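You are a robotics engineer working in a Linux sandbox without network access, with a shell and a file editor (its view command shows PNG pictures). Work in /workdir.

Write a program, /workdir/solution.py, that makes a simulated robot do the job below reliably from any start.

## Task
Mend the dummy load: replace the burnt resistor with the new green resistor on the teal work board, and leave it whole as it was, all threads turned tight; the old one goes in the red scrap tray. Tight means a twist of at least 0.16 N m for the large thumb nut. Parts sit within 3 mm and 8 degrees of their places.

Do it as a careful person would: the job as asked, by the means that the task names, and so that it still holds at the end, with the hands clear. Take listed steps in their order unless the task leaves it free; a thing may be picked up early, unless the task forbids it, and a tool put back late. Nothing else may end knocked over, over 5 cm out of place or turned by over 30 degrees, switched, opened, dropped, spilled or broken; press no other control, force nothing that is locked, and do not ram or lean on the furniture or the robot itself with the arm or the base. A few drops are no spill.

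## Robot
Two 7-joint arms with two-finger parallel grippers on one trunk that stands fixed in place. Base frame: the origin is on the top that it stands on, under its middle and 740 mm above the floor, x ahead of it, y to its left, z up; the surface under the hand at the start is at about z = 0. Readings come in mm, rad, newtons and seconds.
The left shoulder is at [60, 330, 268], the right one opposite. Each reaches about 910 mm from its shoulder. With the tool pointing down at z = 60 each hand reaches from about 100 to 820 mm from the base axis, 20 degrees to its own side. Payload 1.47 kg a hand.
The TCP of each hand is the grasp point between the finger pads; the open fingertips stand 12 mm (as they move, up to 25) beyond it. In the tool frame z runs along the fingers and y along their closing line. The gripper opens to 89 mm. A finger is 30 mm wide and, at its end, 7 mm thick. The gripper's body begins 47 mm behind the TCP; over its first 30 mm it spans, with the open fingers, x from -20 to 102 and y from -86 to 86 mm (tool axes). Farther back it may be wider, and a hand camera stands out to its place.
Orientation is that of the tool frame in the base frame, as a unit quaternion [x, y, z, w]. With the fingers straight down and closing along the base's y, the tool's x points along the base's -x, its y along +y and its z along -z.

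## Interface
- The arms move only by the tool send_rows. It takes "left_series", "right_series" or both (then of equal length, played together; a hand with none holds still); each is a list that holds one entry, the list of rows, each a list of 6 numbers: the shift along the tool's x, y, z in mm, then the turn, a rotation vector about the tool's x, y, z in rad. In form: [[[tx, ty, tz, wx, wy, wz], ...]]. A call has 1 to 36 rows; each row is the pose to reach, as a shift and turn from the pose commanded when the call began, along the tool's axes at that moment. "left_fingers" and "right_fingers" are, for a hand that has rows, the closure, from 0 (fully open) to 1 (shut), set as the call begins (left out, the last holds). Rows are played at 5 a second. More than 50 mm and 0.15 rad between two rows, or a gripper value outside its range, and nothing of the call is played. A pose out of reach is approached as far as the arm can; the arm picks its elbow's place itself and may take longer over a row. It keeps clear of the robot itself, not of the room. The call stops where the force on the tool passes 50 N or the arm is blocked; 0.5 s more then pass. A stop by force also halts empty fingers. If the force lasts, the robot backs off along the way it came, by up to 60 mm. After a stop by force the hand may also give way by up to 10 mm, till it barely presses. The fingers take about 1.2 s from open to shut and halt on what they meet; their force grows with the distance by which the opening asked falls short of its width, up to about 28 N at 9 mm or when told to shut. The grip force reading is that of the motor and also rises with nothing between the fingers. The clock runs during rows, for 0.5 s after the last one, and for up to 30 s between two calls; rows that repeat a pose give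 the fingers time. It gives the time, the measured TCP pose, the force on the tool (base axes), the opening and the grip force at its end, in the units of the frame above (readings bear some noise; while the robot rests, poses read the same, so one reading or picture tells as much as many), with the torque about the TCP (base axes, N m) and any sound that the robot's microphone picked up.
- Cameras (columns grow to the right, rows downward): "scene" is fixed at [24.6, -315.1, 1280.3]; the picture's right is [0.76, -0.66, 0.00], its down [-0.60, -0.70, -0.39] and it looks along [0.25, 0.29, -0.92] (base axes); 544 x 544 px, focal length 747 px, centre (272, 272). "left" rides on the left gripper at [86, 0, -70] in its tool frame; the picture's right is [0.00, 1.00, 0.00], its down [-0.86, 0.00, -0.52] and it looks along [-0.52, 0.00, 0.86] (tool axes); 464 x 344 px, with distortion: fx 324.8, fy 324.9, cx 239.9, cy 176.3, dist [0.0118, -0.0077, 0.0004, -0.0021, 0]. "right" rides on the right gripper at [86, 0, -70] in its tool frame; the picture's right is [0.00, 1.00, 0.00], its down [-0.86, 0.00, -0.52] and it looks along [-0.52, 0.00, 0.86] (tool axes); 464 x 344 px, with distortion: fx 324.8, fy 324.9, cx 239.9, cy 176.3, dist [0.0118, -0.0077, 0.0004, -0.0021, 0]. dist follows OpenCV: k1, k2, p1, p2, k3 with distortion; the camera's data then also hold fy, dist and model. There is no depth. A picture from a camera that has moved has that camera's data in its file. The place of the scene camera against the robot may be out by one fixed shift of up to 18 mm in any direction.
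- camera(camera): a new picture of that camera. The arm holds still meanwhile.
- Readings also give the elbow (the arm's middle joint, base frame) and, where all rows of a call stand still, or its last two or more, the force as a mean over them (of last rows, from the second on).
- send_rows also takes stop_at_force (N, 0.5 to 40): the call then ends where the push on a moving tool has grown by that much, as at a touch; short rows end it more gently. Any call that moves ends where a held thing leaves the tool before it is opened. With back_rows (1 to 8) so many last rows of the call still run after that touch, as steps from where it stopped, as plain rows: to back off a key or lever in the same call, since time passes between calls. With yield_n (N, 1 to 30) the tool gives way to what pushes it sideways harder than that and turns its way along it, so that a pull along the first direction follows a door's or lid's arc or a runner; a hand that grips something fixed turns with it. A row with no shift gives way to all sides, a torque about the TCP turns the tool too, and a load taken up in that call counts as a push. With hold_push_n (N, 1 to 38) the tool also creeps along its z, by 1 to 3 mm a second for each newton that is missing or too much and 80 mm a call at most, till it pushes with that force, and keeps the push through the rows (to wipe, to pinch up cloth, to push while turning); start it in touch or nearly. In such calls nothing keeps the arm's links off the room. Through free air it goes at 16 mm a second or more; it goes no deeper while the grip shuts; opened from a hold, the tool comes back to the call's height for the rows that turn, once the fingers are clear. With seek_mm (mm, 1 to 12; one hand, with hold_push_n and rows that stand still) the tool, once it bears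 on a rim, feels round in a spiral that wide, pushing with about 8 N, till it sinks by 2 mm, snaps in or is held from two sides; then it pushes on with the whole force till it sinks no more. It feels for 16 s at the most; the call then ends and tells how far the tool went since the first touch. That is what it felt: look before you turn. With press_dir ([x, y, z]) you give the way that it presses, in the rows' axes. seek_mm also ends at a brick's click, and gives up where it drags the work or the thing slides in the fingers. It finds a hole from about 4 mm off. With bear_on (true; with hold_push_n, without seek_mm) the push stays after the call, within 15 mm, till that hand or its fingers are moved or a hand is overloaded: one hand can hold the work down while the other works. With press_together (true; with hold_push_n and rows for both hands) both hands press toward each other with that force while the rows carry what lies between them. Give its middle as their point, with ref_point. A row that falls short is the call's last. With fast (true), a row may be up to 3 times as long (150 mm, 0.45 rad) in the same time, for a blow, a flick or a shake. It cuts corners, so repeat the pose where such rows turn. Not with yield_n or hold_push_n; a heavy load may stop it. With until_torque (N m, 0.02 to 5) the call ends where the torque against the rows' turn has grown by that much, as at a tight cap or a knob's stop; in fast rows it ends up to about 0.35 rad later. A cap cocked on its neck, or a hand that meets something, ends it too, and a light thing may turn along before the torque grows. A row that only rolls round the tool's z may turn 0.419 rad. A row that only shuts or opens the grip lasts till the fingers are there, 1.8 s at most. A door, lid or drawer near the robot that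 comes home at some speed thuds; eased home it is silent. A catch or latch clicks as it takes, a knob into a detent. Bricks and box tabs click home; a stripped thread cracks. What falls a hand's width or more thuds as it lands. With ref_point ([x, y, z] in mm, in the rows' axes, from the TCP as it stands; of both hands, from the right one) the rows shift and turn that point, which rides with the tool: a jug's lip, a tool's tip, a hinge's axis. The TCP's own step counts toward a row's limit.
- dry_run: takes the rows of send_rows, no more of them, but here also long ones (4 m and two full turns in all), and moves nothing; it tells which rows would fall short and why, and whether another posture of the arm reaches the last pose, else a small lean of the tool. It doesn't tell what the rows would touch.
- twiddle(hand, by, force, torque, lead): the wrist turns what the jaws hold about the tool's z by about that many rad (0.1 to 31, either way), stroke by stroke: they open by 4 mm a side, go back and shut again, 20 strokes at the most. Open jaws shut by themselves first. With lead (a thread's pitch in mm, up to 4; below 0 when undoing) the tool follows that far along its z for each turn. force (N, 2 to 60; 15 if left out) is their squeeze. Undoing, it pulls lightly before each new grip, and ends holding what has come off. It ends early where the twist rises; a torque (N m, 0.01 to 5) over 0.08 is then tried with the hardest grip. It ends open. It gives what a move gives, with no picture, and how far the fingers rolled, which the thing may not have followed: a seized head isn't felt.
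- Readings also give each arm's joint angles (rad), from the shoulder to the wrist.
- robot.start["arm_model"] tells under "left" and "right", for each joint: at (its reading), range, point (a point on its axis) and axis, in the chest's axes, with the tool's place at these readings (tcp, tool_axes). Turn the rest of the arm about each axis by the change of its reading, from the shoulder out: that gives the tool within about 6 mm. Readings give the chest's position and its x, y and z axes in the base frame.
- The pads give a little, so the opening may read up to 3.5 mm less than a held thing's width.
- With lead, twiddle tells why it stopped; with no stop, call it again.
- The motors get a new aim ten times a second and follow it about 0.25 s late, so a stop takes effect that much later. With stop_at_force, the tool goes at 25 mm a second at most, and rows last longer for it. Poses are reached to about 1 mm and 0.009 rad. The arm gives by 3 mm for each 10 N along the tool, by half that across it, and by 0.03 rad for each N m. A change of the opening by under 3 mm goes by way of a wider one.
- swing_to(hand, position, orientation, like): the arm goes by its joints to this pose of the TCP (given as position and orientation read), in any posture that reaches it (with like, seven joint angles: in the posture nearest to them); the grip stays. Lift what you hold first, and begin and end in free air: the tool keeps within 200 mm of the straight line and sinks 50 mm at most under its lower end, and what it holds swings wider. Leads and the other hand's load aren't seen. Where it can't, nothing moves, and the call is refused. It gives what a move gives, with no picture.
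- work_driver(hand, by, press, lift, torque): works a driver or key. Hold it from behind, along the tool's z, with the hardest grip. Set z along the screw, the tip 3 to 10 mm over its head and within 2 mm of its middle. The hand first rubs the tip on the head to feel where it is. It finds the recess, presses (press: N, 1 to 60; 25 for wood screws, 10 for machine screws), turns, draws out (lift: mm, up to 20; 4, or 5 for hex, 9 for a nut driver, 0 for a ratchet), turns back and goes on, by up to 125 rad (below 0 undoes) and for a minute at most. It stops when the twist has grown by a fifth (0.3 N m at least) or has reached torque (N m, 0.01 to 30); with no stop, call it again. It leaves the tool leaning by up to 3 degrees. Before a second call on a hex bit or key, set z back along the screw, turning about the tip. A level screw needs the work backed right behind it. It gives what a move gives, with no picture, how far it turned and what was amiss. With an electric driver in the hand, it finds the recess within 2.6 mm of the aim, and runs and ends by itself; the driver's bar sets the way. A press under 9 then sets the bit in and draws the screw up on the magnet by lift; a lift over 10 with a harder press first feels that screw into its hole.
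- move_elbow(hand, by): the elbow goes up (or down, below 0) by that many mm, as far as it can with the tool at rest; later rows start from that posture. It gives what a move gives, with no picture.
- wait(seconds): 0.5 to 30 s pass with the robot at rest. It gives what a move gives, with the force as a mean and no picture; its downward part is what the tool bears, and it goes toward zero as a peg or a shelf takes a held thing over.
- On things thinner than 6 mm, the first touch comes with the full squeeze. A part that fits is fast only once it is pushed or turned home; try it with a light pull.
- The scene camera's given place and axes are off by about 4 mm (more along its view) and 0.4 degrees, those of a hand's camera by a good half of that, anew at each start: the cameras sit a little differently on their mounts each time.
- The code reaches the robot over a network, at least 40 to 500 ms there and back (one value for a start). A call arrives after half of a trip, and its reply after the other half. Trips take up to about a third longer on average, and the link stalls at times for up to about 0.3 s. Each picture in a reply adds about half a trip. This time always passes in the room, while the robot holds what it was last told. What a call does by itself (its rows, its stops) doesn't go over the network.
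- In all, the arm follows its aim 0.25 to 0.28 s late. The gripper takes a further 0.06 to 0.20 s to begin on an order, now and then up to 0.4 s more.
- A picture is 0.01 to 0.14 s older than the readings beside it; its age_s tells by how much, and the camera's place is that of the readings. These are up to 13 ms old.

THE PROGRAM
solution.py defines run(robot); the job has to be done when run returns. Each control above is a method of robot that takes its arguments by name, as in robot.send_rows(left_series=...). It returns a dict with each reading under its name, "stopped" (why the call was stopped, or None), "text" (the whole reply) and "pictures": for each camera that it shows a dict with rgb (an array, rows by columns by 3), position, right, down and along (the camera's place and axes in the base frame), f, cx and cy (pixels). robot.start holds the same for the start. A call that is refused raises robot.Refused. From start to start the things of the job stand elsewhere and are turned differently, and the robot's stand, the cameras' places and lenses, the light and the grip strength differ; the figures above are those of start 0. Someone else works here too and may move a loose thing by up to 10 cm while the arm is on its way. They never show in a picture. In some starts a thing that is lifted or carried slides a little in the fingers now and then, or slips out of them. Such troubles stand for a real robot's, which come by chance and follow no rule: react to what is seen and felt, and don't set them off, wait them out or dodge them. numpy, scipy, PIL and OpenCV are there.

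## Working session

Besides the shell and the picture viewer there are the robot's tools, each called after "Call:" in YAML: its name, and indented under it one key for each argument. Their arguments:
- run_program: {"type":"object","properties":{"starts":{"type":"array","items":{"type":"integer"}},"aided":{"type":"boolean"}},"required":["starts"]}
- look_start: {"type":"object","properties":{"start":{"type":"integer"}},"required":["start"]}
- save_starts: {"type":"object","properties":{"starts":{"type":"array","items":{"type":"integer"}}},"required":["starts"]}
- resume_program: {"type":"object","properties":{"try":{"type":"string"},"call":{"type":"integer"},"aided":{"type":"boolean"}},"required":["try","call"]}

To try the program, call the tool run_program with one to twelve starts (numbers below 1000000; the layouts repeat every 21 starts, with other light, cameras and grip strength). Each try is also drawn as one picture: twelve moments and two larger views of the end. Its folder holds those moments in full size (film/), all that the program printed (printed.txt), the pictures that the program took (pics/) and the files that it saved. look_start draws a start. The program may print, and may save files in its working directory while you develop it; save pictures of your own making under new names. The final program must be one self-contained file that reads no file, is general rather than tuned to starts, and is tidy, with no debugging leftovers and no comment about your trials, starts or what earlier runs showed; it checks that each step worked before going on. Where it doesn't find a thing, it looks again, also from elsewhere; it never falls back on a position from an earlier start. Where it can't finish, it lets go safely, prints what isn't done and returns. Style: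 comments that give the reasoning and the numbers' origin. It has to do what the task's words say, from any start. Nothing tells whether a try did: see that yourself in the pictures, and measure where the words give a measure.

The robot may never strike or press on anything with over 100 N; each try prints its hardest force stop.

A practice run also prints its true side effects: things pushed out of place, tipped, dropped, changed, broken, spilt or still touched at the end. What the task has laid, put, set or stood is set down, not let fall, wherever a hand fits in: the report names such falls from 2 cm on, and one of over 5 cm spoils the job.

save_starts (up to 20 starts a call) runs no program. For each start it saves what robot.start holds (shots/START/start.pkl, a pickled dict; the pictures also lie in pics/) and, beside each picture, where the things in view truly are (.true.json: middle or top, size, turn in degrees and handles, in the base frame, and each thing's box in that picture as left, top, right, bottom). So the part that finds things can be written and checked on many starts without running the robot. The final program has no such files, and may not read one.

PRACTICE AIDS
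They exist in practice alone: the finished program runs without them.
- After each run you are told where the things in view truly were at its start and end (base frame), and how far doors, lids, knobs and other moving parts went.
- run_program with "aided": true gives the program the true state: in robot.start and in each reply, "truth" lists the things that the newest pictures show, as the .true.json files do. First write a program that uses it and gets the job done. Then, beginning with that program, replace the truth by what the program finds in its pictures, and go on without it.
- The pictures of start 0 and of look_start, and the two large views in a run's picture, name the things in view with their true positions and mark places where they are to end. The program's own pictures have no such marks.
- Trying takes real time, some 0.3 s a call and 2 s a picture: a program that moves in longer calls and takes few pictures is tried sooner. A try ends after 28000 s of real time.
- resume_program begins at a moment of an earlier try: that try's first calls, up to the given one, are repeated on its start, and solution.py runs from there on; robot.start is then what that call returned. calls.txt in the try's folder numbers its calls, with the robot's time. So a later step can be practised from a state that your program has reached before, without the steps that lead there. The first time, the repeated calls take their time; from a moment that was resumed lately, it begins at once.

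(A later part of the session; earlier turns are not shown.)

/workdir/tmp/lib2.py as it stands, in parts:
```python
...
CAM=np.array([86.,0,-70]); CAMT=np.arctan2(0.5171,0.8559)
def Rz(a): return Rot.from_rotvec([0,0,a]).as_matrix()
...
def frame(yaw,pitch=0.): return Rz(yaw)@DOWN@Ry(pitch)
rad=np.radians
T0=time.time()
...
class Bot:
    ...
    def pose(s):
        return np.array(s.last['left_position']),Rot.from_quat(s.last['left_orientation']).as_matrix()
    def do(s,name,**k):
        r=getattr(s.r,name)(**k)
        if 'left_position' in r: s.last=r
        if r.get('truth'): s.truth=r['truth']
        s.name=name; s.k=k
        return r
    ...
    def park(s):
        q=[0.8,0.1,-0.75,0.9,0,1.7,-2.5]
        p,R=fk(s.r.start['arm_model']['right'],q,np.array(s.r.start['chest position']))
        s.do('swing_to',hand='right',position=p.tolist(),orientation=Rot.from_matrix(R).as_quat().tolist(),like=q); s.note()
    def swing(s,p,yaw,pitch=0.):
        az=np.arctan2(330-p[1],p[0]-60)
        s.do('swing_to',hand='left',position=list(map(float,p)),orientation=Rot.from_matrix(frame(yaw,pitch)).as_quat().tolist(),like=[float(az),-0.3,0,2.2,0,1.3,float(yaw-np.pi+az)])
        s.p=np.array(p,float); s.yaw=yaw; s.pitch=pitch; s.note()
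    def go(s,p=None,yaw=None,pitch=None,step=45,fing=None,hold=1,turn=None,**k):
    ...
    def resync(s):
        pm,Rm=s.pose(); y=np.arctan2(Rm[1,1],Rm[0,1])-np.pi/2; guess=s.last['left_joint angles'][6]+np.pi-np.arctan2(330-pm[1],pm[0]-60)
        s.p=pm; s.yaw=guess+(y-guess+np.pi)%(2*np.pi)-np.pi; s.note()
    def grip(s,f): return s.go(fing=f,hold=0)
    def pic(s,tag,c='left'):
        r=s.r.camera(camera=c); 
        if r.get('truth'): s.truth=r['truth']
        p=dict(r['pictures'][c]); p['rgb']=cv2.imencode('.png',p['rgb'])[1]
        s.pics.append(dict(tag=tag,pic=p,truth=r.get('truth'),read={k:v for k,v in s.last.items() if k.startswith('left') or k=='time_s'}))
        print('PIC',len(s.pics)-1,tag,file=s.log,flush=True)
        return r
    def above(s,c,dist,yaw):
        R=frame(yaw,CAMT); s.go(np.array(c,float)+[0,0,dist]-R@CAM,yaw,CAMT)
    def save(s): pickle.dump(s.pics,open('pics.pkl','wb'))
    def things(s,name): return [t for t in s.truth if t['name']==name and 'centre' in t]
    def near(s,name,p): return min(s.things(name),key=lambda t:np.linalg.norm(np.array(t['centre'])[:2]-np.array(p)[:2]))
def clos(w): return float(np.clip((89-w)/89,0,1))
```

View /workdir/tmp/m.png

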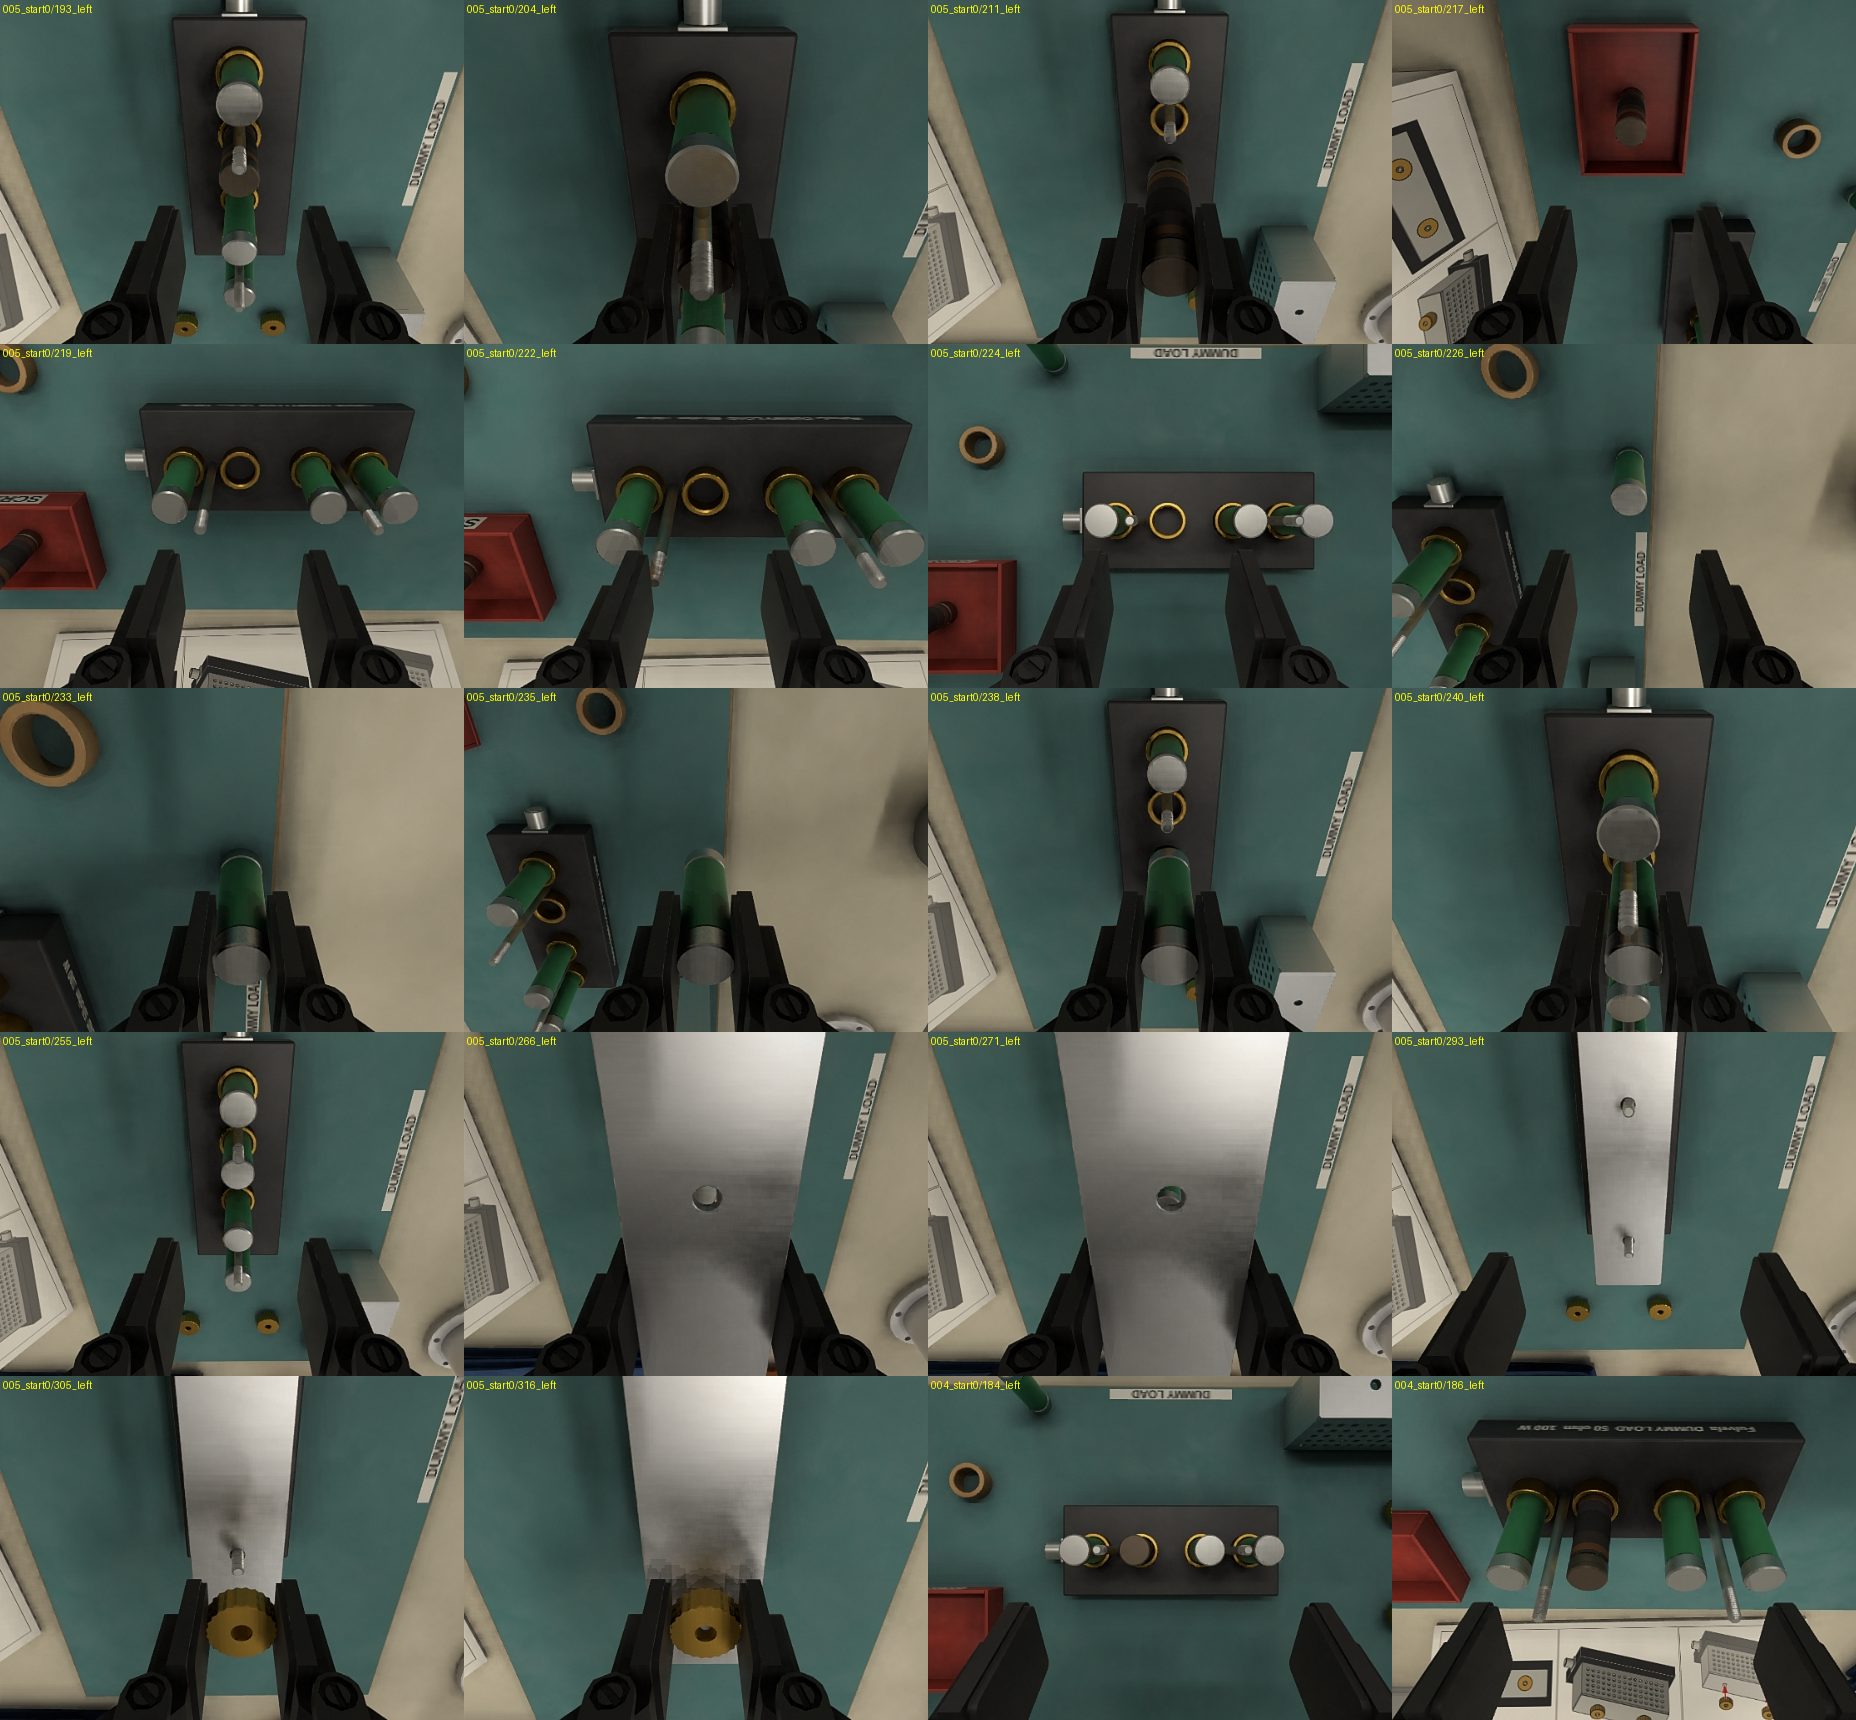

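```bash
cd /workdir; cat > tmp/aided1.py <<'E'
def run(robot):
    b=Bot(robot)
    try: job(b)
    except Exception as e:
        import traceback; traceback.print_exc(file=b.log); print('@@ FAIL',repr(e))
    finally: b.save(); print('@@ wall %.0f sim %.0f'%(time.time()-T0,b.last['time_s']))
def rectpts(c,size,yaw,step=8):
    a=np.linspace(-size[0]/2,size[0]/2,int(size[0]/step)+2); bb=np.linspace(-size[1]/2,size[1]/2,int(size[1]/step)+2)
    P=np.array([(i,j) for i in a for j in bb]); return P@Rz(rad(yaw))[:2,:2].T+np.array(c[:2])
def clearance(p,yaw,z,w,obs,half=(20,None)):
    R=frame(yaw)[:2,:2]; best=1e9
    for P,top in obs:
        L=(P-p)@R
        for (x0,x1,y,zz) in ((-half[0],half[0],w/2+28,0),(-48,110,90,z+40)):
            if top>zz:
                dx=np.maximum(np.maximum(x0-L[:,0],L[:,0]-x1),0); dy=np.maximum(abs(L[:,1])-y,0)
                best=min(best,np.hypot(dx,dy).min())
    return best
def obstacles(b,load):
    b.pic('scene','scene')
    obs=[(rectpts((load[0]-75,load[1]-165),(40,40),0),25)]
    for t in b.truth:
        if 'centre' in t and 'size' in t and 'board' not in t['name'] and 'foot_top_z' in t and 'shirt' not in t['name']:
            obs.append((rectpts(t['centre'],t['size'],t['yaw']),t['foot_top_z'][1]))
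    return obs
def spot(b,load,z,w,half,yaws,near,margin):
    obs=obstacles(b,load); best=None
    for x in np.arange(load[0]-150+margin[0],load[0]+170-margin[0]+1,10):
        for y in np.arange(load[1]-290+margin[1],load[1]+290-margin[1]+1,10):
            d=np.hypot(x-60,y-330)
            if d<270 or d>600: continue
            for yw in yaws:
                c=clearance(np.array([x,y]),yw,z,w,obs,half)
                sc=min(c,25)*10-np.hypot(x-near[0],y-near[1])*0.3
                if best is None or sc>best[0]: best=(sc,x,y,yw,c)
    print('spot',best,file=b.log)
    return best[1:4]
def ev(b,*a): print('@@ t%.0f'%b.last['time_s'],*a); print('@@',*a,file=b.log)
def offs(b,name):
    p,R=b.pose(); t=min(b.things(name),key=lambda t:np.linalg.norm(np.array(t['centre'])-p-R[:,2]*25))
    return R.T@(np.array(t['centre'])-p),t
def carry(b,name,tag,*a,**k):
    r=b.go(*a,**k)
    if r['stopped']:
        ev(b,'carry stopped',name,r['stopped']); b.do('wait',seconds=1.5); b.pic('lost '+tag); b.pic('lostscene','scene'); ev(b,[(t['centre'],t['tilt']) for t in b.things(name)])
        raise RuntimeError('lost')
    return r
def held(b,name,tag):
    b.pic('held '+tag); o,t=offs(b,name); print('   held',tag,o,t['tilt'],b.last['left_width'],file=b.log)
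    if abs(o[0])>1.6 or abs(o[1])>1.6 or t['tilt']>1: ev(b,'held',tag,o,t['tilt'],b.last['left_width'])
    return o
UP=215
def approach(b,name,p,yaw,zlook,w,tag):
    for i in range(3):
        b.go([b.p[0],b.p[1],max(b.p[2],UP)]); b.go([p[0],p[1],UP],yaw,0,fing=clos(w))
        b.go([p[0],p[1],zlook]); b.pic('pre '+tag)
        if not b.things(name): b.pic('scene','scene')
        t=b.near(name,p); c=np.array(t['centre'],float)
        if np.hypot(*(c-p)[:2])<4: return c
        ev(b,'MOVED',name,p,c,t['tilt']); p=c
    return p
def unscrew(b,c,load,k):
    b.watch='large thumb nut'
    b.go([b.p[0],b.p[1],UP]); b.go([c[0],c[1],UP],rad(180),0,fing=clos(40)); b.go([c[0],c[1],165]); b.pic('pre nuton'); 
    b.go(yaw=rad(15))
    b.go([c[0],c[1],129.5],stop_at_force=8)
    for i in range(13):
        b.grip(1.0); r=b.go(b.p+[0,0,0.75],b.yaw+4.7,hold=0)
        if r['stopped']: ev(b,'stroke',r['stopped'])
        if i>=7:
            z=b.p[2]; r=b.go(b.p+[0,0,4],step=0.5,stop_at_force=3)
            if not r['stopped']: print('off after',i+1,file=b.log); break
            b.go([b.p[0],b.p[1],z])
        b.grip(clos(36)); b.go(yaw=b.yaw-4.7,hold=0)
    else: raise RuntimeError('not off')
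    carry(b,b.watch,'nut',b.p+[0,0,20],stop_at_force=6); carry(b,b.watch,'nut',[b.p[0],b.p[1],175]); held(b,b.watch,'nut')
    x,y,yw=spot(b,load,36,40,(20,),[rad(90),rad(180),rad(270)],(load[0],load[1]+150),(35,35))
    carry(b,b.watch,'nut',[x,y,175],yw); carry(b,b.watch,'nut',[x,y,52]); held(b,b.watch,'nut')
    b.go([x,y,28],stop_at_force=3,step=3); b.grip(clos(40)); b.go([x,y,110]); b.pic('laid nut')
    return np.array([x,y,16.]),yw
def screw(b,c,yw,stud):
    n='large thumb nut'; b.watch=n
    c=approach(b,n,c,yw,100,42,'nut')
    b.go([c[0],c[1],50]); b.go([c[0],c[1],35.5],stop_at_force=6); b.grip(1.0)
    carry(b,n,'nut',[c[0],c[1],175]); held(b,n,'nut')
    Y=rad(285)
    carry(b,n,'nut',[stud[0],stud[1],175],Y)
    for k in range(6):
        carry(b,n,'nut',[b.p[0],b.p[1],156]); o=held(b,n,'nut'); q=stud-frame(Y)@o
        carry(b,n,'nut',[q[0],q[1],152]); b.go([q[0],q[1],110+o[2]],stop_at_force=3,step=2)
        if b.pose()[0][2]-o[2]<119: break
        ev(b,'nut retry',b.pose()[0],o)
    b.pic('on nut')
    b.go(b.p+[0,0,0.3],hold=0)
    turns=0
    for i in range(14):
        if i: b.grip(1.0)
        y0=b.yaw; p0=b.p.copy(); r=b.go(b.p-[0,0,0.75],b.yaw-4.7,hold=0,until_torque=0.1); turns+=(y0-b.yaw)/2/np.pi
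        b.grip(clos(36))
        if r['stopped']: break
        if i==0: b.go([stud[0],stud[1],b.p[2]],hold=0)
        b.go(yaw=b.yaw+4.7,hold=0)
    t=b.near(n,stud); z1=t['centre'][2]
    b.go([stud[0],stud[1],129.5],rad(200),turn=0.14)
    r=b.do('twiddle',hand='left',by=6,torque=0.32,lead=1); b.resync(); t=b.near(n,stud)
    ev(b,'screwed turns %.2f'%turns,z1,t['centre'],t['yaw'],t['tilt'],r.get('fingers rolled'),r['stopped'])
    b.go(b.p+[0,0,45]); b.swing([stud[0],stud[1],175],rad(180)); b.pic('done nut')
def job(b):
    b.park()
    c=np.array(b.things('vented cover')[0]['centre'],float); x,y=c[:2]; load=c
    R=frame(np.pi,CAMT)
    b.swing(np.array([x+10,y+110,450])-R@CAM,np.pi,CAMT); b.pic('survey')
    b.above([x+10,y-110,0],450,np.pi); b.pic('survey')
    b.above([x,y,117],200,np.pi); b.pic('cal')
    nuts=sorted([np.array(t['centre'],float) for t in b.things('large thumb nut')],key=lambda p:p[1])
    for a in (270,180,90,0):
        b.go([x,y,175],rad(a),0); b.pic('cal')
    laid=[unscrew(b,n,load,k) for k,n in enumerate(nuts)]
    n='vented cover'; b.watch=n; Y=rad(90)
    c=approach(b,n,c,Y,175,80,'cover on')
    b.go([c[0],c[1],125]); b.go([c[0],c[1],104],stop_at_force=8); b.grip(1.0); held(b,n,'cover')
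    carry(b,n,'cover',[c[0],c[1],130],stop_at_force=12); carry(b,n,'cover',[c[0],c[1],220]); held(b,n,'cover')
    cx,cy,_=spot(b,load,80,80,(88,),[Y],load,(30,88))
    carry(b,n,'cover',[cx,cy,220]); carry(b,n,'cover',[cx,cy,96]); held(b,n,'cover'); b.go([cx,cy,70],stop_at_force=4,step=3); b.grip(clos(80)); b.go([cx,cy,UP]); b.pic('laid cover')
    b.watch=None
    b.go([x,y,UP],rad(180)); b.pic('open'); b.above([x,y,97],200,np.pi); b.pic('open'); b.go([x-30,y,190],rad(180),0); b.pic('open')
    n='burnt resistor'; b.watch=n
    s=np.array(b.things(n)[0]['centre'],float); ev(b,'burnt at',s-load)
    approach(b,n,s,Y,165,44,'burnt')
    b.go([s[0],s[1],125]); b.go([s[0],s[1],100],stop_at_force=8); b.grip(1.0)
    carry(b,n,'burnt',[s[0],s[1],120],stop_at_force=15); carry(b,n,'burnt',[s[0],s[1],UP]); held(b,n,'burnt')
    b.pic('scene','scene'); t=np.array(b.things('red scrap tray')[0]['centre'],float)
    for i in range(3):
        carry(b,n,'burnt',[t[0],t[1],UP]); b.pic('pre tray')
        if not b.things('red scrap tray'): b.pic('scene','scene')
        u=np.array(b.things('red scrap tray')[0]['centre'],float)
        if np.hypot(*(u-t)[:2])<4: break
        ev(b,'MOVED tray',t,u); t=u
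    carry(b,n,'burnt',[t[0],t[1],120]); held(b,n,'burnt'); b.go([t[0],t[1],66],stop_at_force=3,step=4); b.grip(clos(44)); b.go([t[0],t[1],UP]); b.pic('laid burnt')
    b.go([s[0],s[1],UP],rad(180)); b.pic('empty'); b.above([s[0],s[1],45],200,np.pi); b.pic('empty'); b.go(b.p+[0,0,40],pitch=0)
    n='green resistor'; b.watch=n; b.pic('scene','scene')
    g=[np.array(t['centre'],float) for t in b.things(n) if t['centre'][2]<55][0]
    g=approach(b,n,g,Y,150,44,'new')
    b.go([g[0],g[1],105]); b.go([g[0],g[1],76],stop_at_force=8); b.grip(1.0); held(b,n,'new')
    carry(b,n,'new',[g[0],g[1],UP]); held(b,n,'new'); carry(b,n,'new',[s[0],s[1],UP]); o=held(b,n,'new'); q=s-frame(Y)@o
    for k in range(6):
        carry(b,n,'new',[q[0],q[1],q[2]+20]); b.go([q[0],q[1],q[2]-5],stop_at_force=4,step=3)
        if b.pose()[0][2]<q[2]+3: break
        ev(b,'res retry',b.pose()[0],o); carry(b,n,'new',[q[0],q[1],q[2]+22]); o=held(b,n,'new'); q=s-frame(Y)@o
    b.grip(clos(44)); b.go([s[0],s[1],UP]); b.go([x,y,UP],rad(180)); b.pic('mended')
    n='vented cover'; b.watch=n
    c=approach(b,n,np.array([cx,cy,44.]),Y,170,80,'cover')
    t=b.things(n)[0]
    if abs(t['yaw']+90)>1: ev(b,'cover yaw',t['yaw'])
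    b.go([c[0],c[1],105]); b.go([c[0],c[1],80],stop_at_force=8); b.grip(1.0); held(b,n,'cover')
    carry(b,n,'cover',[c[0],c[1],220]); held(b,n,'cover'); carry(b,n,'cover',[x,y,220]); o=held(b,n,'cover'); q=load-frame(Y)@o
    carry(b,n,'cover',[q[0],q[1],q[2]+30],stop_at_force=5)
    for k in range(6):
        b.go([q[0],q[1],q[2]-5],stop_at_force=4,step=3)
        if b.pose()[0][2]<q[2]+3: break
        ev(b,'cover retry',b.pose()[0],o); carry(b,n,'cover',[q[0],q[1],q[2]+28]); o=held(b,n,'cover'); q=load-frame(Y)@o
    b.grip(clos(80)); b.go([x,y,UP]); b.go([x,y,175],rad(180)); b.pic('covered')
    for (c,yw),s in zip(laid,nuts): screw(b,c,yw,s)
    b.go([x,y,260]); b.pic('end')
E
cat tmp/lib2.py tmp/aided1.py > solution.py
```

```text
(no output)
```

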